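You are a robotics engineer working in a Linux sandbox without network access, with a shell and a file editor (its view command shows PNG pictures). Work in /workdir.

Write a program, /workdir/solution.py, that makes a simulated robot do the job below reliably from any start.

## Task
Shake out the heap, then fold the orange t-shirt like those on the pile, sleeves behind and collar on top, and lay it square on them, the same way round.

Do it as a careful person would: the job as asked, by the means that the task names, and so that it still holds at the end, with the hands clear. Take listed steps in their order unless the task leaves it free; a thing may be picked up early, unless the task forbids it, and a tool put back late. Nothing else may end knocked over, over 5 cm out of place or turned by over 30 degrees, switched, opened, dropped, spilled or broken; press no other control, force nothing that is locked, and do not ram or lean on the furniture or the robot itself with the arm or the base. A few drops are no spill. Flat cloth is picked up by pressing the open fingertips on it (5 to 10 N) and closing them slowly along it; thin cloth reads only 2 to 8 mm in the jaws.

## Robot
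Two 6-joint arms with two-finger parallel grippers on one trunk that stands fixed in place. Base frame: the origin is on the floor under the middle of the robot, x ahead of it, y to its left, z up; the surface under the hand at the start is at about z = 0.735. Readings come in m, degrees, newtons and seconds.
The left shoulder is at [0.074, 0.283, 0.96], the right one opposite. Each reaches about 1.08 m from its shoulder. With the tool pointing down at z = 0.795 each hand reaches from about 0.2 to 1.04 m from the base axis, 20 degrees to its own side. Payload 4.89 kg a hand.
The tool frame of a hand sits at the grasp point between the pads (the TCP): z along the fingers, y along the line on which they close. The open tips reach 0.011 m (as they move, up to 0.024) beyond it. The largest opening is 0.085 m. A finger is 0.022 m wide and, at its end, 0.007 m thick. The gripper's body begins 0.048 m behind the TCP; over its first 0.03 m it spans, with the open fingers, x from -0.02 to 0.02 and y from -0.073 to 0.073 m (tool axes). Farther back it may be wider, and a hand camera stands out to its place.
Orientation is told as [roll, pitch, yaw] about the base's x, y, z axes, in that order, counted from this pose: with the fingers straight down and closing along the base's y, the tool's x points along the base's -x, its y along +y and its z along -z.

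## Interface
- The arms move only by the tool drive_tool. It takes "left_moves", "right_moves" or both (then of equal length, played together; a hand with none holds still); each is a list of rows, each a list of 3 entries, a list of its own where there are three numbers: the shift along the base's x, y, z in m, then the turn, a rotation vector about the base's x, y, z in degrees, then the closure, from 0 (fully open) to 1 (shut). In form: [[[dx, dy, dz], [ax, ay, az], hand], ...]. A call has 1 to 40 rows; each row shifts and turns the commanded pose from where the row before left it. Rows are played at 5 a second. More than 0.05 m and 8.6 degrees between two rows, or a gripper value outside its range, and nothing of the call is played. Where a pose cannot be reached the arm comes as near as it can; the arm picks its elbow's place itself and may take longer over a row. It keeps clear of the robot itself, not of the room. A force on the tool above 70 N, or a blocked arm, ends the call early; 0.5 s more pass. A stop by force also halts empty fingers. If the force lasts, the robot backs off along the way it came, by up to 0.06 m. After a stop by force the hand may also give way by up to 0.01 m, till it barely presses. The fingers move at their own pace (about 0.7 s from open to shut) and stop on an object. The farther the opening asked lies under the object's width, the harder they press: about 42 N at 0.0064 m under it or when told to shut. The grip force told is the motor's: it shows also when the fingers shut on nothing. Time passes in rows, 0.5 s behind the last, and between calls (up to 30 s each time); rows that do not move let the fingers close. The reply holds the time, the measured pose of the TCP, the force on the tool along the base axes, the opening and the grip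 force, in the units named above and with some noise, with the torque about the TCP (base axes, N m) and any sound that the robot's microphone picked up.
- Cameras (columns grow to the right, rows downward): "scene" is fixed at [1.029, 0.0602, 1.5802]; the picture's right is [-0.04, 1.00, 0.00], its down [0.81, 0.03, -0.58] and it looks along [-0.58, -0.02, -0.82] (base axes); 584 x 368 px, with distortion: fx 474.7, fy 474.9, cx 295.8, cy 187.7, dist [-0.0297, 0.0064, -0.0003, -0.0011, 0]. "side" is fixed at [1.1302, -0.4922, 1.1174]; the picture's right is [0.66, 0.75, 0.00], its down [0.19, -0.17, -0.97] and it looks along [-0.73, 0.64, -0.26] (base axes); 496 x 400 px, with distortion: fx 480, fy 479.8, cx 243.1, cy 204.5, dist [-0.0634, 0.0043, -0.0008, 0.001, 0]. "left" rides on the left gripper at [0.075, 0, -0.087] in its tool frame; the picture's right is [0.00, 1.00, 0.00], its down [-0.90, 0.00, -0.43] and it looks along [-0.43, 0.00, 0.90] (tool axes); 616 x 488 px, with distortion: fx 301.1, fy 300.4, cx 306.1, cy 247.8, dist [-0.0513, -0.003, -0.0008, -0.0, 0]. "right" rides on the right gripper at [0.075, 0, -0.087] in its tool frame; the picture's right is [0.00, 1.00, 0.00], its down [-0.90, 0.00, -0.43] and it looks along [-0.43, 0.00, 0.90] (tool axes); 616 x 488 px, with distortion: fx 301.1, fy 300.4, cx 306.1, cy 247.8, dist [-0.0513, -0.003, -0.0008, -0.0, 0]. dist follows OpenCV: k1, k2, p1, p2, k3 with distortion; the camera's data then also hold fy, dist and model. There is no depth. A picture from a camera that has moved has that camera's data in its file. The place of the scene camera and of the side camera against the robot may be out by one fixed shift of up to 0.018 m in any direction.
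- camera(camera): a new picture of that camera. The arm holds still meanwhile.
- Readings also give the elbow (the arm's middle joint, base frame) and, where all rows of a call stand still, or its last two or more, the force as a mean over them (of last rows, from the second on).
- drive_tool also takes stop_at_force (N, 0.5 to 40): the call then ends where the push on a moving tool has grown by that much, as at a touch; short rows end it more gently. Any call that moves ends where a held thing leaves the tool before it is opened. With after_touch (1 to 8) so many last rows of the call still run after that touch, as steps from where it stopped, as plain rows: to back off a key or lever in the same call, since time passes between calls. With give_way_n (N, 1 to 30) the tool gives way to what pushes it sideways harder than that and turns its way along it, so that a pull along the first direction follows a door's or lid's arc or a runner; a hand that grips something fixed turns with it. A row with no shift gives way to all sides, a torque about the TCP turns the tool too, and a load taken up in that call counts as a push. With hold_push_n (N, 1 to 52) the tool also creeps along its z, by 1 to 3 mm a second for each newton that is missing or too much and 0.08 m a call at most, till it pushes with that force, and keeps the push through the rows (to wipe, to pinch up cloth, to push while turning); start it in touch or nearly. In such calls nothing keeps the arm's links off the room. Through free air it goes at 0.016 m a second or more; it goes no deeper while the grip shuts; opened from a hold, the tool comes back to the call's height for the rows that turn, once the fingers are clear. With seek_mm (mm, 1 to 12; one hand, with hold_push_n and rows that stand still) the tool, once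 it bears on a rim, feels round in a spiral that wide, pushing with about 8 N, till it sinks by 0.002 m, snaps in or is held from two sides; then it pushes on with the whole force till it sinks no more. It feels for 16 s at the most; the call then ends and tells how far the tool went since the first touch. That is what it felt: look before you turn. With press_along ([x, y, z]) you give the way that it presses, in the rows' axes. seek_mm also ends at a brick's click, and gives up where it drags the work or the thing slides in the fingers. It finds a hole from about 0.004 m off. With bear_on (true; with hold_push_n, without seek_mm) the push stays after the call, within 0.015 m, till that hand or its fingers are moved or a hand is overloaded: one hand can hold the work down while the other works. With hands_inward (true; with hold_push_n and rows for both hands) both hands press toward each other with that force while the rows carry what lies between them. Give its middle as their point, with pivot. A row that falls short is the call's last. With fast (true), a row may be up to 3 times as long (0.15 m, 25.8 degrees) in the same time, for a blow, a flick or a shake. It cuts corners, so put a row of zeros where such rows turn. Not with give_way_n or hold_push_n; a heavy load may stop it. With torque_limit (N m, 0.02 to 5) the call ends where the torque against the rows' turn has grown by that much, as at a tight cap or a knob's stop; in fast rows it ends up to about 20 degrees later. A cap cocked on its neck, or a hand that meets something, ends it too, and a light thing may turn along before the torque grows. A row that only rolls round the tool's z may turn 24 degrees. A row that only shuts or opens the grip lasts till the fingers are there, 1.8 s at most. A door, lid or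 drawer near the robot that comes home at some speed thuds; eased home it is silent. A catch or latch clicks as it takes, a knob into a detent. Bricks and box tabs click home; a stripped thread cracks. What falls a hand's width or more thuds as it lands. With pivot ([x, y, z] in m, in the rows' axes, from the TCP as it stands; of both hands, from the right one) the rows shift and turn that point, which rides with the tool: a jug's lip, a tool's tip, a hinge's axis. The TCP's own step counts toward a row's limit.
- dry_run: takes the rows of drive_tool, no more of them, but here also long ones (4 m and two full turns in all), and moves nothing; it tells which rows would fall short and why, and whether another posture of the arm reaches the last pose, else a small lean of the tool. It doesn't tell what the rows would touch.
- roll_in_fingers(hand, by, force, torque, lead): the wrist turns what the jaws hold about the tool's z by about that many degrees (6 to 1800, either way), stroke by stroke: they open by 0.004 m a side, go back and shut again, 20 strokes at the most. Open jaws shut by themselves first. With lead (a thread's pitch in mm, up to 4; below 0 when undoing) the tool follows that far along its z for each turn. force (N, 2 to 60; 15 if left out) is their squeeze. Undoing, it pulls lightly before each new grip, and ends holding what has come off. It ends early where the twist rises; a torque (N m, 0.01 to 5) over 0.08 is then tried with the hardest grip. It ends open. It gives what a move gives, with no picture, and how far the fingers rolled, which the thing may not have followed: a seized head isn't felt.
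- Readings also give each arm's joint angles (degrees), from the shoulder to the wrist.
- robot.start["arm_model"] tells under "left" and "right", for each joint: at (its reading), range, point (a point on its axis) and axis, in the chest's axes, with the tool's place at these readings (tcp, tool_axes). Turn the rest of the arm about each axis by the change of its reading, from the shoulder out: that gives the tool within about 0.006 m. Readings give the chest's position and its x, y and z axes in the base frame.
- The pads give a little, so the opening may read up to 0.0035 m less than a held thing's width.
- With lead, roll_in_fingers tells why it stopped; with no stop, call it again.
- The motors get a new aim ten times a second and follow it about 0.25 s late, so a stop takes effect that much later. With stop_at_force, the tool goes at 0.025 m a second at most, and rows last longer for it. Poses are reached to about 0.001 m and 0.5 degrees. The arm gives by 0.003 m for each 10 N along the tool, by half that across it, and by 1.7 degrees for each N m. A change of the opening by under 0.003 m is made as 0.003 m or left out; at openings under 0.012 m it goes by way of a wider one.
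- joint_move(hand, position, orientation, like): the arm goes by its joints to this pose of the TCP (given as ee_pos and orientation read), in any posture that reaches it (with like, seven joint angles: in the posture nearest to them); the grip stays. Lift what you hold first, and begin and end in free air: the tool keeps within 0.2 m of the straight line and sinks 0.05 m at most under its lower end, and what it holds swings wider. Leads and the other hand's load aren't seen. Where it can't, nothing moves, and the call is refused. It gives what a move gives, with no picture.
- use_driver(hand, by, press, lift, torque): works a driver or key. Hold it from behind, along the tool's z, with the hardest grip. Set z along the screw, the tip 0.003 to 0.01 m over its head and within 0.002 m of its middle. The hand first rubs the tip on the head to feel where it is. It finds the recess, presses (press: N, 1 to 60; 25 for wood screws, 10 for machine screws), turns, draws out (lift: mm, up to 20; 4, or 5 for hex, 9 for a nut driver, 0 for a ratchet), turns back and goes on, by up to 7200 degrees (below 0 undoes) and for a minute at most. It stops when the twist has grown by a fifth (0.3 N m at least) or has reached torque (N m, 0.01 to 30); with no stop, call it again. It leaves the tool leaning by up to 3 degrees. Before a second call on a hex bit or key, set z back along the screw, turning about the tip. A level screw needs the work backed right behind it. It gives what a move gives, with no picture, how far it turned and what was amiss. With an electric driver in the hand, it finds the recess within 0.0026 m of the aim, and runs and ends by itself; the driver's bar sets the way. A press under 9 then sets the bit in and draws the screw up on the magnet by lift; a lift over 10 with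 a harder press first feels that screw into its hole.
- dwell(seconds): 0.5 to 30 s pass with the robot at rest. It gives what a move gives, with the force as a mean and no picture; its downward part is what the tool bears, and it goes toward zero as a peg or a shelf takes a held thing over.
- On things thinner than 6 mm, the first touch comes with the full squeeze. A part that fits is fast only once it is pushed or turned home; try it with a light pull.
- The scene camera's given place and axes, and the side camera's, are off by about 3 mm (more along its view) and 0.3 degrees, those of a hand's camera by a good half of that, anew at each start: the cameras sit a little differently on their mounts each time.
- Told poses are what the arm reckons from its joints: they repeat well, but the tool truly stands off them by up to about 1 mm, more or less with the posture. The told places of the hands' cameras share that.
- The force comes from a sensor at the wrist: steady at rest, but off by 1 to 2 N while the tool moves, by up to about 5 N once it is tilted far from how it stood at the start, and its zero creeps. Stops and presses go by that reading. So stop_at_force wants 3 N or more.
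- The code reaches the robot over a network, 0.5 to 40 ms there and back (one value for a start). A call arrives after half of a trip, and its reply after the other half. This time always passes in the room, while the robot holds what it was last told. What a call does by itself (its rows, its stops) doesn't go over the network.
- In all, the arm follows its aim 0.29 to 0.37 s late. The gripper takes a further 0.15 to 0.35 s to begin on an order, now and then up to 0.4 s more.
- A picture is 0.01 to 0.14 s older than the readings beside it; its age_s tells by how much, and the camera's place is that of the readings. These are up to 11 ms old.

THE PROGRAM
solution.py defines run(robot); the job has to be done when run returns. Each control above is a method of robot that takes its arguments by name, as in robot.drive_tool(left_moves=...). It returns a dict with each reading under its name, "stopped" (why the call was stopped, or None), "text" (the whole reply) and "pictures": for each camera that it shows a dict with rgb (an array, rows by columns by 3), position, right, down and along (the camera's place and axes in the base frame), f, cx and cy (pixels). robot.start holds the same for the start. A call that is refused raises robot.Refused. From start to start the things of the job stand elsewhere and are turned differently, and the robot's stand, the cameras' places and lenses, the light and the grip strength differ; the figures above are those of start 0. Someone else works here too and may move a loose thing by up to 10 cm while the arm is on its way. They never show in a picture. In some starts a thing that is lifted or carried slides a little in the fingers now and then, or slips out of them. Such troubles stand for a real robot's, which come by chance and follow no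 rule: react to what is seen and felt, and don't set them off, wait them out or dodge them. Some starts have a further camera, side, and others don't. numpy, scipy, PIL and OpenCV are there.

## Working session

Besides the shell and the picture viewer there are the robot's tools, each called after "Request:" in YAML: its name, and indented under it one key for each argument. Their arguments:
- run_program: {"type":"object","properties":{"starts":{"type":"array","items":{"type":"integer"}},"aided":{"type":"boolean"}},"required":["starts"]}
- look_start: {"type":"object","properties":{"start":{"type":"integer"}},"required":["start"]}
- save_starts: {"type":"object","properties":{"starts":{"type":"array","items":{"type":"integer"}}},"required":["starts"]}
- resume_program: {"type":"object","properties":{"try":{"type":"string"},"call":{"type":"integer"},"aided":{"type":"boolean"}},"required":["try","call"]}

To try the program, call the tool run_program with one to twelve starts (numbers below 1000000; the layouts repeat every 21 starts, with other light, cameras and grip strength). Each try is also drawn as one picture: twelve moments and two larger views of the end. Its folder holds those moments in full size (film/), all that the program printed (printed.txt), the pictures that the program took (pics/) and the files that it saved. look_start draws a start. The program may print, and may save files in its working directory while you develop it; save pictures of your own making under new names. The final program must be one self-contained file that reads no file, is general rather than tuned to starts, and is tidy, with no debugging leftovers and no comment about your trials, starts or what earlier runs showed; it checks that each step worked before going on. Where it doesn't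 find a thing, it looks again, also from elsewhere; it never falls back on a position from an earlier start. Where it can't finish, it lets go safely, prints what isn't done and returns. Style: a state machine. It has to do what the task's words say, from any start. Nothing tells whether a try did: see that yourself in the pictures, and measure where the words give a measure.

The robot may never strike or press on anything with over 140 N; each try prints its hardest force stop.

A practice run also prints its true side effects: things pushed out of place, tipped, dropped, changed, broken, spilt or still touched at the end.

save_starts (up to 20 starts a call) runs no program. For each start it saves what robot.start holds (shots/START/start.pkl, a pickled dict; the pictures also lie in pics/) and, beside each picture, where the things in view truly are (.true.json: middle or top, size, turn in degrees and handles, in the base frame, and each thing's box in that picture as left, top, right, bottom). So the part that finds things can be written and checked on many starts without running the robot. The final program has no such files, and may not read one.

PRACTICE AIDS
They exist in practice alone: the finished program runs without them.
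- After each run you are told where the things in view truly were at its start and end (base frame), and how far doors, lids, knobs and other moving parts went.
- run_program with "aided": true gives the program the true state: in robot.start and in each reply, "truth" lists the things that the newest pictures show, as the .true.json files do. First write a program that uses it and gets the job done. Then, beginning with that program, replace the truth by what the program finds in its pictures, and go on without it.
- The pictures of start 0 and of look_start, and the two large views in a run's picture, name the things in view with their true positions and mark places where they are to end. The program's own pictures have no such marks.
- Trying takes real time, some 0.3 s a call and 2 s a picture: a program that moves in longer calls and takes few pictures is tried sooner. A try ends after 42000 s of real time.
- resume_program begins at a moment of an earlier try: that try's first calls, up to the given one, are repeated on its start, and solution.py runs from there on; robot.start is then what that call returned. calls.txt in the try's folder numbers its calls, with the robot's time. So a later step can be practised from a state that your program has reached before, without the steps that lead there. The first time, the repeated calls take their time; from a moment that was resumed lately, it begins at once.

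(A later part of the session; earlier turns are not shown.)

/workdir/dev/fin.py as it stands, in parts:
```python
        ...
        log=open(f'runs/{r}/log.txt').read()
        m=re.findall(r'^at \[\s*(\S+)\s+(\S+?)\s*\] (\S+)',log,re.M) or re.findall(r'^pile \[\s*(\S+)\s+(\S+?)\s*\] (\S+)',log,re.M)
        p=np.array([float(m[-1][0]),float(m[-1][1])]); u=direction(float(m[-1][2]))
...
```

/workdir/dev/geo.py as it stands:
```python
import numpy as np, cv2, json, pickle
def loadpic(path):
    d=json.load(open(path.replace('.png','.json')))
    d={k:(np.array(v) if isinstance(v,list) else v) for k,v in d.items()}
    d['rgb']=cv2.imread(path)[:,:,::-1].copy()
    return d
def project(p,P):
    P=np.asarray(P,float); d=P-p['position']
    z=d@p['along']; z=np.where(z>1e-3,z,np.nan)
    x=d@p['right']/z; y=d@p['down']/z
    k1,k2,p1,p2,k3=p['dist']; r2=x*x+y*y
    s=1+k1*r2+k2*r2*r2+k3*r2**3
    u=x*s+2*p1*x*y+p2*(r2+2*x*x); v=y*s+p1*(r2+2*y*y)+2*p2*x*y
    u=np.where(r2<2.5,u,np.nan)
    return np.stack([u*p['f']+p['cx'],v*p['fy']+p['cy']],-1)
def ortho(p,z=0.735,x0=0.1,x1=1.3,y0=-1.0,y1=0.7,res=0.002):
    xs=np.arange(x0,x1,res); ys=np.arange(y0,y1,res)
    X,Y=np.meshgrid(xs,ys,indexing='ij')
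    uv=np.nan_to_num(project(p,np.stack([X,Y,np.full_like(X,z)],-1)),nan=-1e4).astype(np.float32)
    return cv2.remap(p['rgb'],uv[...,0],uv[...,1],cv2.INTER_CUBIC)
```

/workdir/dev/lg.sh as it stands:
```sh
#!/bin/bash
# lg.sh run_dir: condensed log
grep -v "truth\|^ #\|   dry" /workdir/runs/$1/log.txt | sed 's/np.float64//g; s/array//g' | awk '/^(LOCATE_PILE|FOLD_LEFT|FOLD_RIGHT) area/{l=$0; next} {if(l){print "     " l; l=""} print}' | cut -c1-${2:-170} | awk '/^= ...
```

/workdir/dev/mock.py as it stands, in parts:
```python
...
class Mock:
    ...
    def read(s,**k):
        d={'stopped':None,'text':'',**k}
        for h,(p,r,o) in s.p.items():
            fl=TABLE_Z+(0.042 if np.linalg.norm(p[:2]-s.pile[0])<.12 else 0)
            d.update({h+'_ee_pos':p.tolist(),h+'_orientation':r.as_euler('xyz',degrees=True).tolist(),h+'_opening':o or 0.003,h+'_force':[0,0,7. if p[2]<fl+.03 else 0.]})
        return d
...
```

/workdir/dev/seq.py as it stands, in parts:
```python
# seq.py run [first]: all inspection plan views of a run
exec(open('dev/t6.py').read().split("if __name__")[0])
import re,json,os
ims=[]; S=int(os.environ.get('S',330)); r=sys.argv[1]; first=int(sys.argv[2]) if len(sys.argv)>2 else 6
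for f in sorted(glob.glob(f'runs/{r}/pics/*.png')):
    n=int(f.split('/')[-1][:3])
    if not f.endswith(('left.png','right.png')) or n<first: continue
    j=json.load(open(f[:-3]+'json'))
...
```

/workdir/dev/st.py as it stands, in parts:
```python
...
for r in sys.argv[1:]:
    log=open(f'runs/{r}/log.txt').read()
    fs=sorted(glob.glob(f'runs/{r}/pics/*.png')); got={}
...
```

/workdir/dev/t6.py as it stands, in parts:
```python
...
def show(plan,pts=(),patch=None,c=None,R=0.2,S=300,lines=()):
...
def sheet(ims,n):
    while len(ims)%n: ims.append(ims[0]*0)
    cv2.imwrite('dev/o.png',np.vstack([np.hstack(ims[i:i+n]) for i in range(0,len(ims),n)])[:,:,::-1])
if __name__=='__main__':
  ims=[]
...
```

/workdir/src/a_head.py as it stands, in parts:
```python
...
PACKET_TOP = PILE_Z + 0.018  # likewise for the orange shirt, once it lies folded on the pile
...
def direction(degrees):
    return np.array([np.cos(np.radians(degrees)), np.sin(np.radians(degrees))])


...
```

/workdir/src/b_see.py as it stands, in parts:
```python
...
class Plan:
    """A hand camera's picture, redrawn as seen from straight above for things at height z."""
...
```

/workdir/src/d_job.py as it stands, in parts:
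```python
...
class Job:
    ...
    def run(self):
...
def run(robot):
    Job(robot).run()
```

Request:
run_program:
  starts: [2116,2249,2394,2553,2698,2848,2988,3134,3277,3440,3581,3735]
  aided: true

```text
start 2116: the program ran to its end; ended at 125 s after 105 calls; force stops 0; side effects: none; picture: runs/024_start2116/film.png
truly, at the start (base frame, m): orange t-shirt middle [0.632, 0.066, 0.767], its own corners (two of the hem, then the upper outer ends) [[0.637, 0.145, 0.736], [0.636, 0.072, 0.736], [0.528, 0.029, 0.736], [0.715, 0.111, 0.736]], the middle of its top edge [0.599, -0.015, 0.74], 21% lying open; folded blue t-shirt middle [0.383, -0.368, 0.766], turned -57.0 degrees; folded grey t-shirt middle [0.386, -0.375, 0.745], turned -58.0 degrees
truly, at the end (base frame, m): orange t-shirt middle [0.377, -0.379, 0.795], its own corners (two of the hem, then the upper outer ends) [[0.423, -0.291, 0.778], [0.479, -0.346, 0.784], [0.389, -0.319, 0.787], [0.422, -0.358, 0.812]], the middle of its top edge [0.465, -0.329, 0.784], 26% lying open; folded blue t-shirt middle [0.383, -0.368, 0.766], turned -57.0 degrees; folded grey t-shirt middle [0.386, -0.375, 0.745], turned -58.0 degrees
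The shirt lies folded on the pile.

start 2249: the program ran to its end; ended at 131 s after 110 calls; force stops 0; side effects: none; picture: runs/024_start2249/film.png
truly, at the start (base frame, m): orange t-shirt middle [0.57, -0.034, 0.767], its own corners (two of the hem, then the upper outer ends) [[0.588, 0.044, 0.736], [0.575, -0.028, 0.736], [0.461, -0.053, 0.736], [0.66, -0.003, 0.736]], the middle of its top edge [0.524, -0.107, 0.74], 21% lying open; folded blue t-shirt middle [0.358, -0.414, 0.766], turned -82.0 degrees; folded grey t-shirt middle [0.362, -0.413, 0.745], turned -83.0 degrees
truly, at the end (base frame, m): orange t-shirt middle [0.353, -0.425, 0.795], its own corners (two of the hem, then the upper outer ends) [[0.439, -0.396, 0.782], [0.452, -0.482, 0.788], [0.422, -0.421, 0.799], [0.413, -0.434, 0.81]], the middle of its top edge [0.464, -0.406, 0.778], 27% lying open; folded blue t-shirt middle [0.358, -0.414, 0.766], turned -82.0 degrees; folded grey t-shirt middle [0.362, -0.413, 0.745], turned -83.0 degrees
The shirt lies folded on the pile.

start 2394: the program ran to its end; ended at 131 s after 107 calls; force stops 0; side effects: none; picture: runs/024_start2394/film.png
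truly, at the start (base frame, m): orange t-shirt middle [0.716, -0.04, 0.767], its own corners (two of the hem, then the upper outer ends) [[0.717, 0.039, 0.736], [0.72, -0.033, 0.736], [0.614, -0.082, 0.736], [0.797, 0.009, 0.736]], the middle of its top edge [0.687, -0.122, 0.74], 21% lying open; folded blue t-shirt middle [0.527, -0.364, 0.766], turned -86.0 degrees; folded grey t-shirt middle [0.532, -0.366, 0.745], turned -87.0 degrees
truly, at the end (base frame, m): orange t-shirt middle [0.522, -0.366, 0.791], its own corners (two of the hem, then the upper outer ends) [[0.613, -0.305, 0.787], [0.612, -0.387, 0.795], [0.553, -0.339, 0.793], [0.573, -0.365, 0.792]], the middle of its top edge [0.629, -0.352, 0.787], 26% lying open; folded blue t-shirt middle [0.527, -0.364, 0.766], turned -86.0 degrees; folded grey t-shirt middle [0.532, -0.366, 0.745], turned -87.0 degrees
The shirt lies folded on the pile.

start 2553: the program ran to its end; ended at 132 s after 112 calls; force stops 0; side effects: none; picture: runs/024_start2553/film.png
truly, at the start (base frame, m): orange t-shirt middle [0.611, -0.178, 0.767], its own corners (two of the hem, then the upper outer ends) [[0.595, -0.1, 0.736], [0.613, -0.17, 0.736], [0.52, -0.24, 0.736], [0.679, -0.113, 0.736]], the middle of its top edge [0.6, -0.264, 0.74], 21% lying open; folded blue t-shirt middle [0.439, -0.522, 0.766], turned -65.0 degrees; folded grey t-shirt middle [0.443, -0.529, 0.745], turned -66.0 degrees
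truly, at the end (base frame, m): orange t-shirt middle [0.436, -0.523, 0.792], its own corners (two of the hem, then the upper outer ends) [[0.511, -0.443, 0.781], [0.542, -0.542, 0.792], [0.452, -0.512, 0.8], [0.49, -0.486, 0.782]], the middle of its top edge [0.531, -0.479, 0.782], 27% lying open; folded blue t-shirt middle [0.439, -0.522, 0.766], turned -65.0 degrees; folded grey t-shirt middle [0.443, -0.529, 0.745], turned -66.0 degrees
The shirt lies folded on the pile.

start 2698: the program ran to its end; ended at 384 s after 327 calls; force stops 0; side effects: none; picture: runs/024_start2698/film.png
truly, at the start (base frame, m): orange t-shirt middle [0.759, -0.094, 0.767], its own corners (two of the hem, then the upper outer ends) [[0.723, -0.023, 0.736], [0.759, -0.086, 0.736], [0.688, -0.179, 0.736], [0.807, -0.013, 0.736]], the middle of its top edge [0.772, -0.18, 0.74], 21% lying open; folded blue t-shirt middle [0.616, -0.439, 0.766], turned -84.0 degrees; folded grey t-shirt middle [0.621, -0.439, 0.745], turned -85.0 degrees
truly, at the end (base frame, m): orange t-shirt middle [0.666, -0.003, 0.741], its own corners (two of the hem, then the upper outer ends) [[0.447, -0.157, 0.737], [0.459, 0.162, 0.737], [0.768, 0.228, 0.748], [0.768, -0.241, 0.744]], the middle of its top edge [0.824, -0.005, 0.737], 87% lying open; folded blue t-shirt middle [0.616, -0.439, 0.766], turned -84.0 degrees; folded grey t-shirt middle [0.621, -0.439, 0.745], turned -85.0 degrees
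SPREAD: the shirt has been moved
SPREAD: the shirt has been moved
SPREAD: the shirt has been moved
SPREAD has been tried too often.
Not done: the shirt does not lie neatly folded on the pile.

start 2848: the program ran to its end; ended at 125 s after 107 calls; force stops 0; side effects: none; picture: runs/024_start2848/film.png
truly, at the start (base frame, m): orange t-shirt middle [0.535, -0.016, 0.767], its own corners (two of the hem, then the upper outer ends) [[0.551, 0.061, 0.736], [0.54, -0.011, 0.736], [0.427, -0.039, 0.736], [0.624, 0.017, 0.736]], the middle of its top edge [0.492, -0.092, 0.74], 21% lying open; folded blue t-shirt middle [0.418, -0.387, 0.766], turned -66.0 degrees; folded grey t-shirt middle [0.421, -0.393, 0.745], turned -67.0 degrees
truly, at the end (base frame, m): orange t-shirt middle [0.405, -0.392, 0.792], its own corners (two of the hem, then the upper outer ends) [[0.471, -0.306, 0.792], [0.489, -0.393, 0.81], [0.428, -0.363, 0.794], [0.41, -0.368, 0.794]], the middle of its top edge [0.504, -0.343, 0.783], 27% lying open; folded blue t-shirt middle [0.418, -0.387, 0.766], turned -66.0 degrees; folded grey t-shirt middle [0.421, -0.393, 0.745], turned -67.0 degrees
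The shirt lies folded on the pile.

start 2988: the program ran to its end; ended at 130 s after 106 calls; force stops 0; side effects: none; picture: runs/024_start2988/film.png
truly, at the start (base frame, m): orange t-shirt middle [0.52, 0.031, 0.767], its own corners (two of the hem, then the upper outer ends) [[0.523, 0.11, 0.736], [0.524, 0.037, 0.736], [0.417, -0.008, 0.736], [0.602, 0.078, 0.736]], the middle of its top edge [0.489, -0.05, 0.74], 21% lying open; folded blue t-shirt middle [0.371, -0.345, 0.766], turned -74.0 degrees
truly, at the end (base frame, m): orange t-shirt middle [0.367, -0.35, 0.794], its own corners (two of the hem, then the upper outer ends) [[0.438, -0.283, 0.78], [0.481, -0.41, 0.792], [0.439, -0.334, 0.801], [0.391, -0.306, 0.794]], the middle of its top edge [0.47, -0.309, 0.778], 27% lying open; folded blue t-shirt middle [0.371, -0.345, 0.766], turned -74.0 degrees; folded grey t-shirt middle [0.375, -0.345, 0.745], turned -75.0 degrees
The shirt lies folded on the pile.

start 3134: the program ran to its end; ended at 343 s after 341 calls; force stops 1, the hardest at 75 N; side effects: none; picture: runs/024_start3134/film.png
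truly, at the start (base frame, m): orange t-shirt middle [0.621, -0.002, 0.767], its own corners (two of the hem, then the upper outer ends) [[0.599, 0.074, 0.736], [0.623, 0.005, 0.736], [0.535, -0.072, 0.736], [0.684, 0.068, 0.736]], the middle of its top edge [0.617, -0.089, 0.74], 21% lying open; folded blue t-shirt middle [0.441, -0.456, 0.766], turned -117.0 degrees; folded grey t-shirt middle [0.438, -0.456, 0.745], turned -118.0 degrees
truly, at the end (base frame, m): orange t-shirt middle [0.418, -0.097, 0.754], its own corners (two of the hem, then the upper outer ends) [[0.49, 0.0, 0.745], [0.367, -0.005, 0.745], [0.381, -0.104, 0.736], [0.513, -0.027, 0.736]], the middle of its top edge [0.486, -0.128, 0.744], 34% lying open; folded blue t-shirt middle [0.441, -0.456, 0.766], turned -117.0 degrees; folded grey t-shirt middle [0.438, -0.456, 0.745], turned -118.0 degrees
STACK: the arms cannot make the move
RECOVER: a move ended early (stopped in row 8 (left hand): the force on the tool passed its limit at 75 N (the readings are from after the stop) (hand on the other arm); the commanded pose is now the measured one)
SHAKE_OUT: the left hand holds no cloth
SHAKE_OUT: the left hand holds no cloth
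SHAKE_OUT: the left hand holds no cloth
SHAKE_OUT: the left hand holds no cloth
SHAKE_OUT: the left hand holds no cloth
SHAKE_OUT: the left hand holds no cloth
SHAKE_OUT: the left hand holds no cloth
SHAKE_OUT: the left hand holds no cloth
SHAKE_OUT: the left hand holds no cloth
SHAKE_OUT: the left hand holds no cloth
SHAKE_OUT: the left hand holds no cloth
RECOVER has been tried too often.
Not done: the shirt does not lie neatly folded on the pile.

start 3277: the program ran to its end; ended at 126 s after 107 calls; force stops 0; side effects: none; picture: runs/024_start3277/film.png
truly, at the start (base frame, m): orange t-shirt middle [0.569, -0.038, 0.767], its own corners (two of the hem, then the upper outer ends) [[0.541, 0.036, 0.736], [0.57, -0.031, 0.736], [0.49, -0.115, 0.736], [0.626, 0.037, 0.736]], the middle of its top edge [0.572, -0.125, 0.74], 21% lying open; folded blue t-shirt middle [0.414, -0.33, 0.766], turned -68.0 degrees; folded grey t-shirt middle [0.417, -0.334, 0.745], turned -70.0 degrees
truly, at the end (base frame, m): orange t-shirt middle [0.408, -0.331, 0.79], its own corners (two of the hem, then the upper outer ends) [[0.489, -0.262, 0.781], [0.506, -0.341, 0.794], [0.446, -0.279, 0.787], [0.444, -0.34, 0.796]], the middle of its top edge [0.509, -0.282, 0.778], 27% lying open; folded blue t-shirt middle [0.414, -0.33, 0.766], turned -68.0 degrees; folded grey t-shirt middle [0.417, -0.334, 0.745], turned -70.0 degrees
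The shirt lies folded on the pile.

start 3440: the program ran to its end; ended at 122 s after 104 calls; force stops 0; side effects: none; picture: runs/024_start3440/film.png
truly, at the start (base frame, m): orange t-shirt middle [0.581, 0.082, 0.767], its own corners (two of the hem, then the upper outer ends) [[0.567, 0.16, 0.736], [0.583, 0.089, 0.736], [0.488, 0.022, 0.736], [0.651, 0.145, 0.736]], the middle of its top edge [0.568, -0.004, 0.74], 20% lying open; folded blue t-shirt middle [0.346, -0.361, 0.766], turned -94.0 degrees; folded grey t-shirt middle [0.347, -0.369, 0.745], turned -95.0 degrees
truly, at the end (base frame, m): orange t-shirt middle [0.342, -0.361, 0.793], its own corners (two of the hem, then the upper outer ends) [[0.431, -0.327, 0.781], [0.408, -0.424, 0.778], [0.383, -0.402, 0.789], [0.408, -0.362, 0.786]], the middle of its top edge [0.452, -0.356, 0.778], 28% lying open; folded blue t-shirt middle [0.346, -0.361, 0.766], turned -94.0 degrees; folded grey t-shirt middle [0.347, -0.369, 0.745], turned -95.0 degrees
The shirt lies folded on the pile.

start 3581: the program ran to its end; ended at 130 s after 107 calls; force stops 0; side effects: none; picture: runs/024_start3581/film.png
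truly, at the start (base frame, m): orange t-shirt middle [0.563, -0.116, 0.767], its own corners (two of the hem, then the upper outer ends) [[0.573, -0.037, 0.736], [0.567, -0.11, 0.736], [0.456, -0.146, 0.736], [0.648, -0.076, 0.736]], the middle of its top edge [0.525, -0.194, 0.74], 20% lying open; folded blue t-shirt middle [0.409, -0.495, 0.766], turned -66.0 degrees; folded grey t-shirt middle [0.412, -0.501, 0.745], turned -67.0 degrees
truly, at the end (base frame, m): orange t-shirt middle [0.403, -0.496, 0.791], its own corners (two of the hem, then the upper outer ends) [[0.459, -0.417, 0.784], [0.501, -0.504, 0.789], [0.451, -0.466, 0.803], [0.457, -0.464, 0.783]], the middle of its top edge [0.501, -0.451, 0.778], 29% lying open; folded blue t-shirt middle [0.409, -0.495, 0.766], turned -66.0 degrees; folded grey t-shirt middle [0.412, -0.501, 0.745], turned -67.0 degrees
The shirt lies folded on the pile.

start 3735: the program ran to its end; ended at 124 s after 108 calls; force stops 0; side effects: none; picture: runs/024_start3735/film.png
truly, at the start (base frame, m): orange t-shirt middle [0.599, 0.032, 0.767], its own corners (two of the hem, then the upper outer ends) [[0.594, 0.111, 0.736], [0.603, 0.039, 0.736], [0.501, -0.018, 0.736], [0.676, 0.088, 0.736]], the middle of its top edge [0.578, -0.052, 0.74], 21% lying open; folded blue t-shirt middle [0.488, -0.445, 0.766], turned -81.0 degrees; folded grey t-shirt middle [0.492, -0.443, 0.745], turned -83.0 degrees
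truly, at the end (base frame, m): orange t-shirt middle [0.483, -0.446, 0.791], its own corners (two of the hem, then the upper outer ends) [[0.569, -0.387, 0.783], [0.575, -0.463, 0.786], [0.51, -0.442, 0.803], [0.521, -0.424, 0.781]], the middle of its top edge [0.596, -0.431, 0.778], 28% lying open; folded blue t-shirt middle [0.488, -0.445, 0.766], turned -81.0 degrees; folded grey t-shirt middle [0.492, -0.443, 0.745], turned -83.0 degrees
The shirt lies folded on the pile.
```

```bash
cd /workdir && cat > dev/sum.py <<'EOF'
import re,glob,sys,numpy as np
for f in sorted(glob.glob(f'/workdir/runs/{sys.argv[1]}*/log.txt')):
    log=open(f).read(); name=f.split('/')[3]
    m=re.findall(r'^at \[\s*(\S+)\s+(\S+?)\s*\] (\S+)',log,re.M); var=re.findall(r'variant (\S+)',log); tr=re.findall(r'^!! (.*)',log,re.M)
    if not m: print(name,var,'FAIL',len(tr)); continue
    o=np.array(m[-1][:2],float); a=np.radians(float(m[-1][2])); A=np.array([[np.cos(a),np.sin(a)],[-np.sin(a),np.cos(a)]])
    T=[l for l in log.split('\n') if 'truth' in l]; s=''
    if T:
        t=eval(T[-1].split('truth')[1]); mm=lambda p:tuple(int(x) for x in (1000*A@(np.array(p[:2])-o)).round())
        s=f"top {t['top_z']} neck {mm(t['neck'])} hem {mm(t['own_corners'][0])}{mm(t['own_corners'][1])}"
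    pk=re.findall(r'^packet (.*?) \[[^\[]*\] None',log,re.M); op=re.findall(r'^option \((?:np.float64\()?([-\d.]+)\)?, (\(.*?\))',log,re.M)
    print(name,*var,s,pk[-1] if pk else '',(round(float(op[-1][0])),op[-1][1]) if op else '',len(tr) or '','LEANT' if 'leant' in log else '')
EOF
python3 dev/sum.py 024; for s in 2698 3134; do dev/lg.sh 024_start$s 230 | head -50; echo; done;  S=300 python3 dev/fin.py 024_start{2116,2249,2394,2553,2848,2988,3277,3440,3581,3735}
```

```text
024_start2116 B top 0.826 neck (90, -13) hem (76, 42)(92, -35) [-0.115  0.106 -0.096  0.094] [0.221 0.19 ] fill 0.8226 misfit 0.0087 out 0.0108 (-27, '(12, 12)')  
024_start2249 B top 0.827 neck (104, -10) hem (81, 4)(80, -83) [-0.109  0.109 -0.109  0.089] [0.218 0.198] fill 0.8415 misfit 0.0142 out 0.0155 (-32, '(12, 12)')  
024_start2394 B top 0.818 neck (102, 6) hem (90, 54)(82, -28) [-0.11   0.117 -0.089  0.096] [0.227 0.185] fill 0.8725 misfit 0.0055 out 0.0077 (0, '(12, 12)')  
024_start2553 B top 0.819 neck (101, -2) hem (99, 39)(84, -63) [-0.106  0.117 -0.094  0.102] [0.223 0.196] fill 0.848 misfit 0.0081 out 0.0087 (-16, '(28, 8)')  
024_start2698 B top 0.77 neck (262, 404) hem (-132, 301)(-79, 616)  (0, '(28, 8)') 3 
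024_start2848 B top 0.821 neck (99, 4) hem (84, 51)(64, -35) [-0.115  0.111 -0.092  0.102] [0.226 0.194] fill 0.8386 misfit 0.0075 out 0.0145 (-11, '(12, 12)')  
024_start2988 A top 0.828 neck (107, 6) hem (84, 40)(88, -94) [-0.111  0.112 -0.111  0.098] [0.223 0.209] fill 0.8186 misfit 0.0202 out 0.0191 (-32, '(12, 12)')  
024_start3134 A top 0.795 neck (-154, 322) hem (-207, 441)(-315, 380)  (0, '(12, 12)') 13 
024_start3277 A top 0.815 neck (107, 6) hem (96, 33)(81, -47) [-0.111  0.117 -0.092  0.091] [0.228 0.183] fill 0.886 misfit 0.0063 out 0.0069 (-12, '(12, 12)')  
024_start3440 A top 0.819 neck (104, 12) hem (81, 40)(63, -59) [-0.112  0.115 -0.102  0.098] [0.227 0.2  ] fill 0.8569 misfit 0.0107 out 0.0109 (-32, '(12, 12)')  
024_start3581 A top 0.814 neck (103, 1) hem (79, 50)(81, -47) [-0.113  0.114 -0.099  0.111] [0.227 0.21 ] fill 0.8314 misfit 0.0205 out 0.0196 (-15, '(20, 12)')  
024_start3735 A top 0.819 neck (108, -3) hem (89, 45)(82, -31) [-0.112  0.118 -0.095  0.092] [0.23  0.187] fill 0.8725 misfit 0.0038 out 0.0108 (0, '(12, 12)')  
SURVEY pile [ 0.616 -0.44 ] 7.3338 0.0011
edges 0.388 0.428 -0.7597 lane 0.423 0.0 pile [ 0.616 -0.44 ] 7.3338
variant B
INSPECT      FOLD_RIGHT area 0.0294 error 0.0141 [ 0.842 -0.01 ] 7.3663 print None [-0.194 -0.005 -0.187  0.038]
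SHAKE_OUT option (0, 0) 0
span 0.4898
INSPECT      FOLD_RIGHT area 0.1078 error 0.0137 [0.917 0.002] 2.7321 print [ 0.749 -0.004] [-0.437 -0.122 -0.251  0.246]
SPREAD option False 0
INSPECT      FOLD_RIGHT area 0.1369 error 0.0033 [ 0.864 -0.004] 0.0449 print [0.69  0.002] [-0.439 -0.002 -0.195  0.197]
FOLD_RIGHT option (35, 'left') 0
INSPECT      FOLD_LEFT area 0.1021 error 0.0053 [ 0.867 -0.04 ] 0.5009 print [ 0.7  -0.05] [-0.44  -0.005 -0.089  0.218]
FOLD_LEFT option (35, 'left') 0
INSPECT      LOCATE_PILE area 0.0685 error 0.0039 [ 0.867 -0.041] -1.9159 print [ 0.702 -0.038] [-0.438  0.002 -0.084  0.085]
LOCATE_PILE pile [ 0.616 -0.439] 7.3302 0.0011
STACK option ((0.0), (28, 8)) 0
follow [(([0.035, 0.004]), (3.9), (0.0045)), (([0.003, 0.002]), (-0.0), (0.0012))]
PAT INSPECT CHECK at [ 0.616 -0.439] 7.3302
packet [-0.109  0.107 -0.091  0.103] [0.216 0.194] fill 0.7828 misfit 0.0132 out 0.0154 None None
TAKE_BACK INSPECT      FOLD_RIGHT area 0.0379 error 0.0136 [0.672 0.106] 28.084 print None [-0.304 -0.001 -0.193 -0.001]
SHAKE_OUT option (0, 0) 0
span 0.4286
INSPECT      FOLD_RIGHT area 0.0706 error 0.0193 [ 0.91  -0.212] -52.6743 print None [-0.442 -0.063 -0.164  0.136]
SPREAD option False 0
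!! the shirt has been moved
RECOVER INSPECT      FOLD_RIGHT area 0.0703 error 0.0197 [ 0.91  -0.212] -52.6497 print None [-0.442 -0.064 -0.164  0.136]
SPREAD option False 0
!! the shirt has been moved
RECOVER INSPECT      FOLD_RIGHT area 0.0704 error 0.0197 [ 0.91  -0.213] -52.819 print None [-0.442 -0.064 -0.164  0.136]
SPREAD option False 0
!! the shirt has been moved
RECOVER INSPECT      FOLD_RIGHT area 0.0703 error 0.0198 [ 0.91  -0.212] -52.6368 print None [-0.442 -0.064 -0.164  0.136]
SHAKE_OUT option (0, 0) 0
span 0.2854
INSPECT      FOLD_RIGHT area 0.1084 error 0.0172 [ 0.4   -0.012] -176.8354 print [ 0.543 -0.005] [-0.39  -0.008 -0.196  0.171]
SPREAD SHAKE_OUT option (0, 0) 0
span 0.4193
INSPECT      FOLD_RIGHT area 0.1092 error 0.0122 [0.904 0.037] 7.1334 print None [-0.437 -0.099 -0.226  0.238]
SPREAD option False 0
INSPECT      FOLD_RIGHT area 0.1433 error 0.0041 [0.86  0.001] 0.2802 print None [-0.439 -0.003 -0.208  0.227]
SPREAD SHAKE_OUT option (0, 0) 0
span 0.3565
INSPECT      FOLD_RIGHT area 0.1408 error 0.0073 [0.85  0.013] 1.6691 print None [-0.435 -0.013 -0.233  0.22 ]
SPREAD SHAKE_OUT option (0, 0) 0
span 0.4307
INSPECT      FOLD_RIGHT area 0.1427 error 0.0086 [0.857 0.024] 4.863 print None [-0.437 -0.013 -0.243  0.247]
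SPREAD SHAKE_OUT option (0, 0) 0
span 0.4761
INSPECT      FOLD_RIGHT area 0.1324 error 0.0107 [ 0.87  -0.009] -1.4548 print None [-0.436 -0.038 -0.254  0.245]
SPREAD SHAKE_OUT option (0, 0) 0
span 0.4801

SURVEY edges 0.188 0.48 -0.713 lane 0.34 0.0 pile [ 0.441 -0.459] -26.2305
variant A
INSPECT      FOLD_RIGHT area 0.0294 error 0.0132 [0.716 0.082] 1.292 print None [-0.204 -0.007 -0.194  0.026]
SHAKE_OUT option (0, 0) 0
span 0.5043
INSPECT      FOLD_RIGHT area 0.1066 error 0.0139 [ 0.885 -0.026] -0.7626 print [ 0.715 -0.019] [-0.437 -0.125 -0.246  0.242]
SPREAD option False 0
INSPECT      FOLD_RIGHT area 0.1416 error 0.0037 [0.78  0.003] 0.9564 print [0.61  0.007] [-0.438  0.001 -0.24   0.205]
FOLD_RIGHT option (35, 'right') 0
INSPECT      FOLD_LEFT area 0.1038 error 0.0045 [ 0.778 -0.028] 2.3486 print [ 0.611 -0.036] [-0.439  0.    -0.086  0.226]
FOLD_LEFT option (35, 'left') 0
INSPECT      LOCATE_PILE area 0.0677 error 0.0048 [ 0.776 -0.024] 1.0497 print [ 0.613 -0.025] [-0.438  0.    -0.083  0.085]
LOCATE_PILE pile [ 0.441 -0.458] -26.2571 0.001
STACK option ((0.0), (12, 12)) 0
follow [(([ 0.053, -0.022]), (0.1), (0.0045)), (([ 0.003, -0.002]), (-0.1), (0.0054))]
!! the arms cannot make the move
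RECOVER !! a move ended early (stopped in row 8 (left hand): the force on the tool passed its limit at 75 N (the readings are from after the stop) (hand on the other arm); the commanded pose is now the measured one)
RECOVER INSPECT CHECK at [ 0.494 -0.48 ] -26.1196
packet [-0.032  0.151 -0.022  0.188] [0.183 0.211] fill 0.578 misfit 0.094 out 0.0488 None <<run_path>.Patch object at 0x7f0e6a0ff2b0>
TAKE_BACK INSPECT      FOLD_RIGHT area 0.0452 error 0.0132 [ 0.487 -0.141] -85.5375 print None [-0.228 -0.007 -0.098  0.212]
SHAKE_OUT option (0, 0) 0
!! the left hand holds no cloth
RECOVER INSPECT      FOLD_RIGHT area 0.046 error 0.0136 [ 0.479 -0.151] -84.0794 print None [-0.228 -0.009 -0.092  0.209]
SHAKE_OUT option (0, 0) 0
!! the left hand holds no cloth
RECOVER INSPECT      FOLD_RIGHT area 0.0446 error 0.0136 [ 0.467 -0.159] -84.9559 print None [-0.228 -0.007 -0.094  0.207]
SHAKE_OUT option (0, 0) 0
!! the left hand holds no cloth
RECOVER INSPECT      FOLD_RIGHT area 0.0465 error 0.0299 [0.412 0.049] 109.231 print [ 0.441 -0.122] [-0.222  0.003 -0.203  0.104]
SHAKE_OUT option (0, 0) 0
!! the left hand holds no cloth
RECOVER INSPECT      FOLD_RIGHT area 0.047 error 0.0294 [0.399 0.04 ] 109.9349 print [ 0.429 -0.13 ] [-0.224  0.001 -0.201  0.107]
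SHAKE_OUT option (0, 0) 0
!! the left hand holds no cloth
RECOVER INSPECT      FOLD_RIGHT area 0.0477 error 0.0291 [0.386 0.034] 110.8042 print [ 0.418 -0.133] [-0.224  0.002 -0.202  0.103]
SHAKE_OUT option (0, 0) 0
!! the left hand holds no cloth
RECOVER INSPECT      FOLD_RIGHT area 0.0474 error 0.0313 [0.379 0.03 ] 109.1565 print [ 0.406 -0.14 ] [-0.226  0.001 -0.2    0.102]
SHAKE_OUT option (0, 0) 0
!! the left hand holds no cloth
RECOVER INSPECT      FOLD_RIGHT area 0.0489 error 0.0302 [0.368 0.023] 111.4599 print [ 0.4   -0.143] [-0.225  0.004 -0.201  0.108]
SHAKE_OUT option (0, 0) 0
!! the left hand holds no cloth
RECOVER INSPECT      FOLD_RIGHT area 0.0494 error 0.0302 [0.358 0.02 ] 110.1505 print [ 0.387 -0.148] [-0.227  0.003 -0.201  0.111]
SHAKE_OUT option (0, 0) 0
!! the left hand holds no cloth
RECOVER INSPECT      FOLD_RIGHT area 0.0495 error 0.0306 [0.348 0.016] 109.2874 print [ 0.375 -0.153] [-0.229  0.003 -0.201  0.108]
SHAKE_OUT option (0, 0) 0
!! the left hand holds no cloth
RECOVER INSPECT      FOLD_RIGHT area 0.0497 error 0.0703 [ 0.319 -0.029] 132.4781 print [ 0.364 -0.163] [-0.239  0.002 -0.178  0.118]
```

View /workdir/dev/o.png

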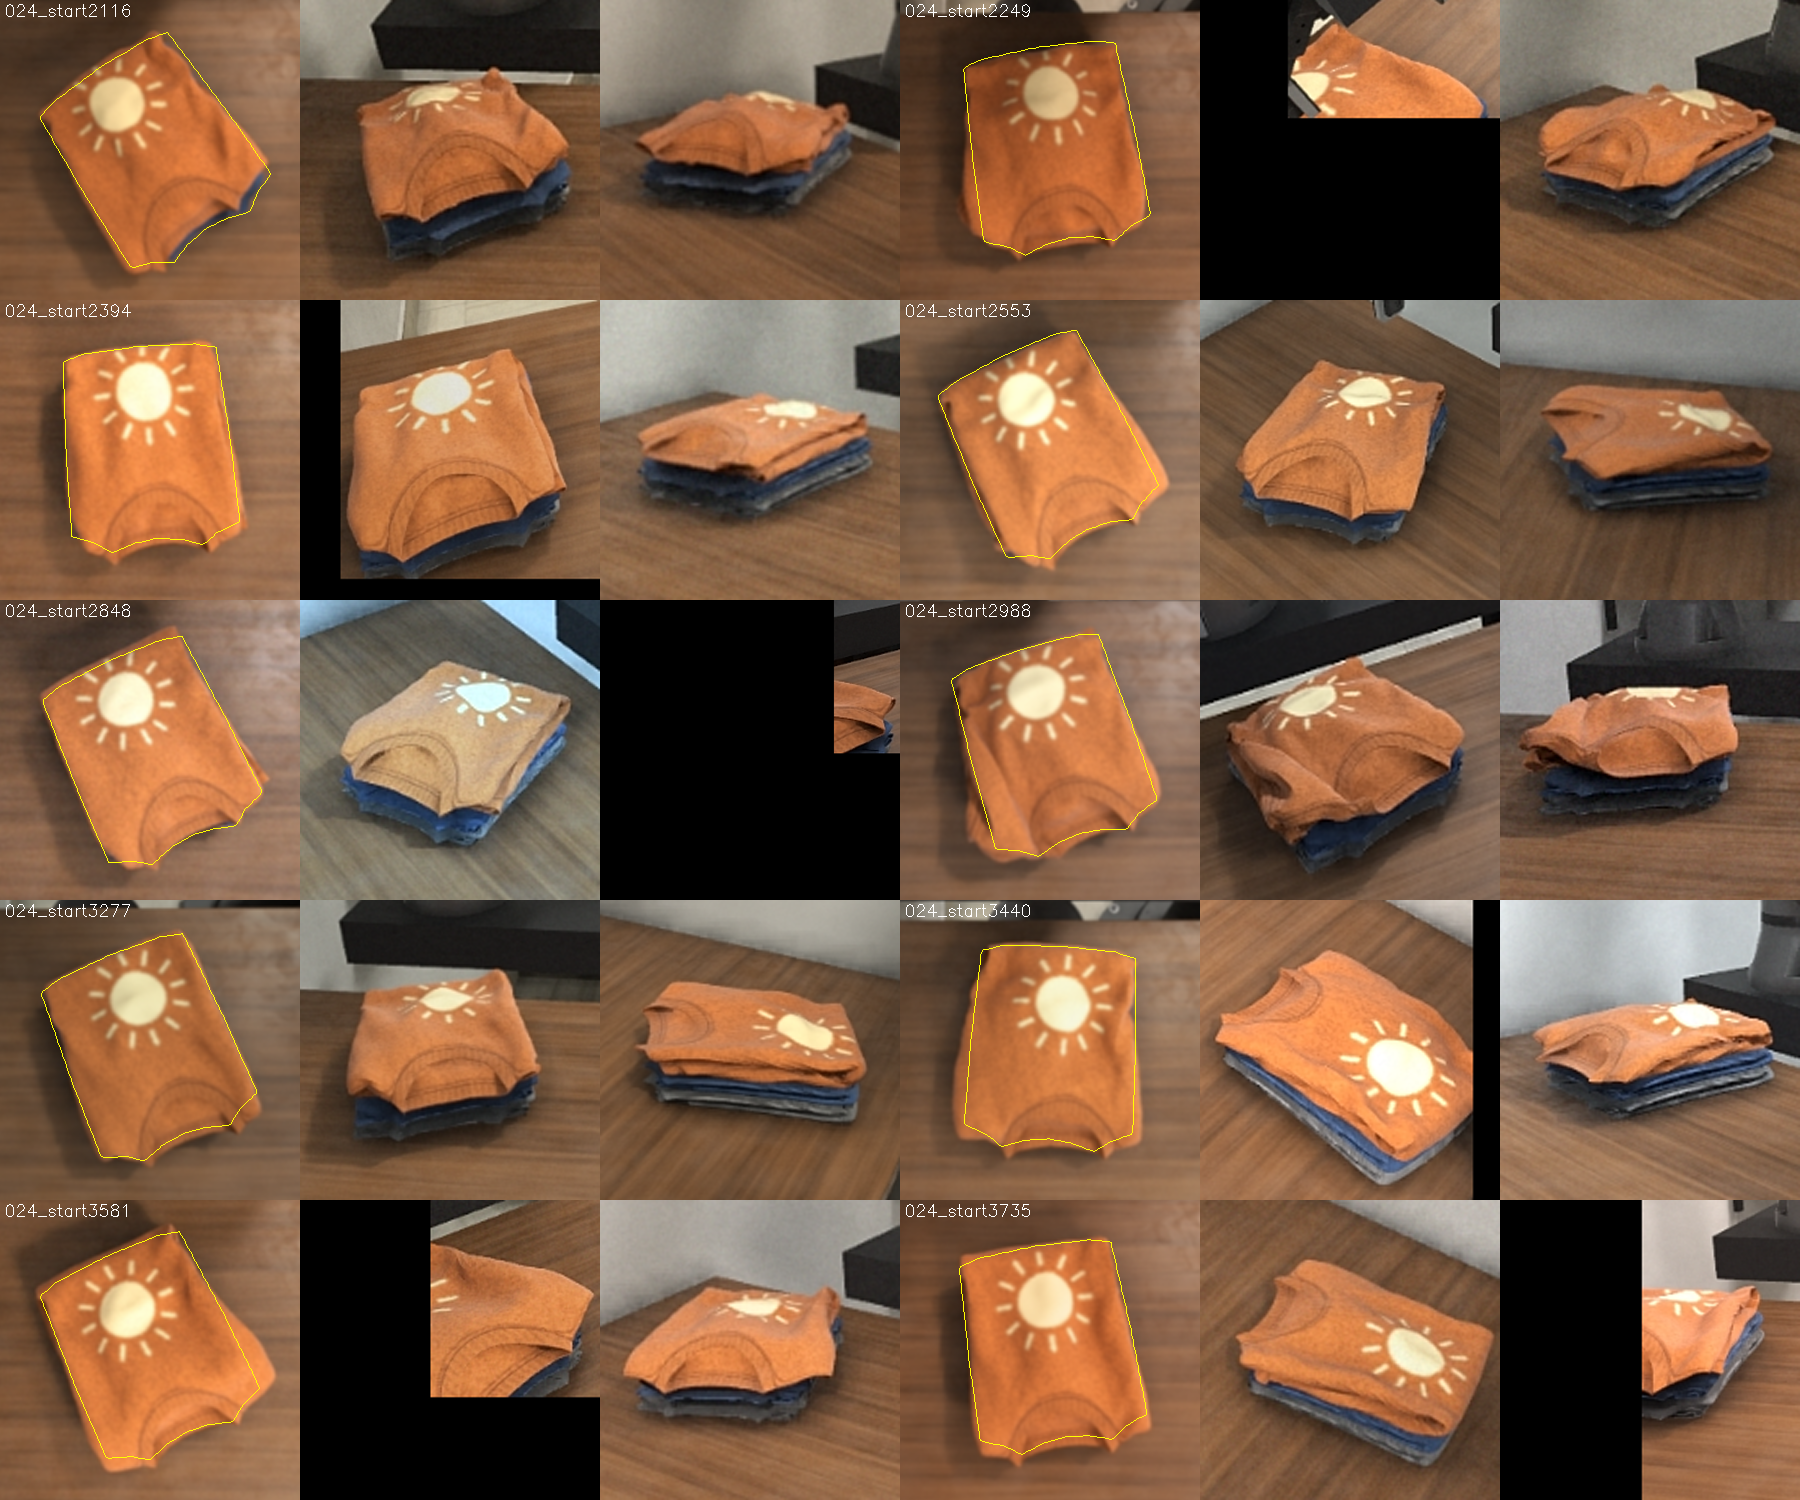

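```bash
cd /workdir && cat > dev/hang.py <<'EOF'
# hang.py run...: the pictures between the lift of the strip and the check
exec(open('dev/t6.py').read().split("if __name__")[0])
import json,os,re
from geo import project
S=int(os.environ.get('S',250)); ims=[]
for r in sys.argv[1:]:
    fs=sorted(glob.glob(f'runs/{r}/pics/*.png')); J=[json.load(open(f[:-3]+'json')) for f in fs]
    log=open(f'runs/{r}/log.txt').read(); log=log[:log.index('follow')]
    m=re.findall(r'^pile \[\s*(\S+)\s+(\S+?)\s*\] (\S+)',log,re.M); o=np.array(m[-1][:2],float); u=direction(float(m[-1][2]))
    st=np.array(re.findall(r'l\[\s*(\S+)\s+(\S+)\s+1.0[45]\d*\s*\]',log)[-1],float)
    k=[i for i,f in enumerate(fs) if f.endswith('left.png') and 1.03<J[i]['position'][2]<1.16 and abs(J[i]['right'][0])>0.5][0]
    row=[]
    def crop(f,c,R):
        p=loadpic(f); q=project(p,c).astype(int); h=int(R*p['f']/np.linalg.norm(p['position']-c)); q=np.clip(q,-300,900)
        big=cv2.copyMakeBorder(p['rgb'],700,700,700,700,0); return cv2.resize(big[q[1]+700-h:q[1]+700+h,q[0]+700-h:q[0]+700+h],(S,S),interpolation=cv2.INTER_CUBIC)
    before=[f for f in fs[:k] if 'scene' in f or 'side' in f]; n=2 if any('side' in f for f in before) else 1
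    for f in before[-2*n:-n]: row.append(crop(f,np.array([st[0],st[1]-0.06,0.93]),0.16))
    while len(row)<2: row.append(np.zeros((S,S,3),np.uint8))
    for f in before[-n:]: row.append(crop(f,np.array([*(o+0.13*u),0.91]),0.16))
    while len(row)<4: row.append(np.zeros((S,S,3),np.uint8))
    for f in fs[k:k+2]: row.append(cv2.resize(loadpic(f)['rgb'][40:400,126:486],(S,S)))
    f=[f for i,f in enumerate(fs) if i>k+1 and f.endswith('right.png')][0]
    row.append(show(Plan(loadpic(f),PACKET_TOP),c=o,R=0.16,S=S)); cv2.putText(row[-1],r,(4,16),0,0.5,(255,255,255),1); ims+=row
sheet(ims,7)
EOF
S=270 python3 dev/hang.py 024_start{2698,2988,3581,2249,3134,2394,3277}
```

```text
(no output)
```

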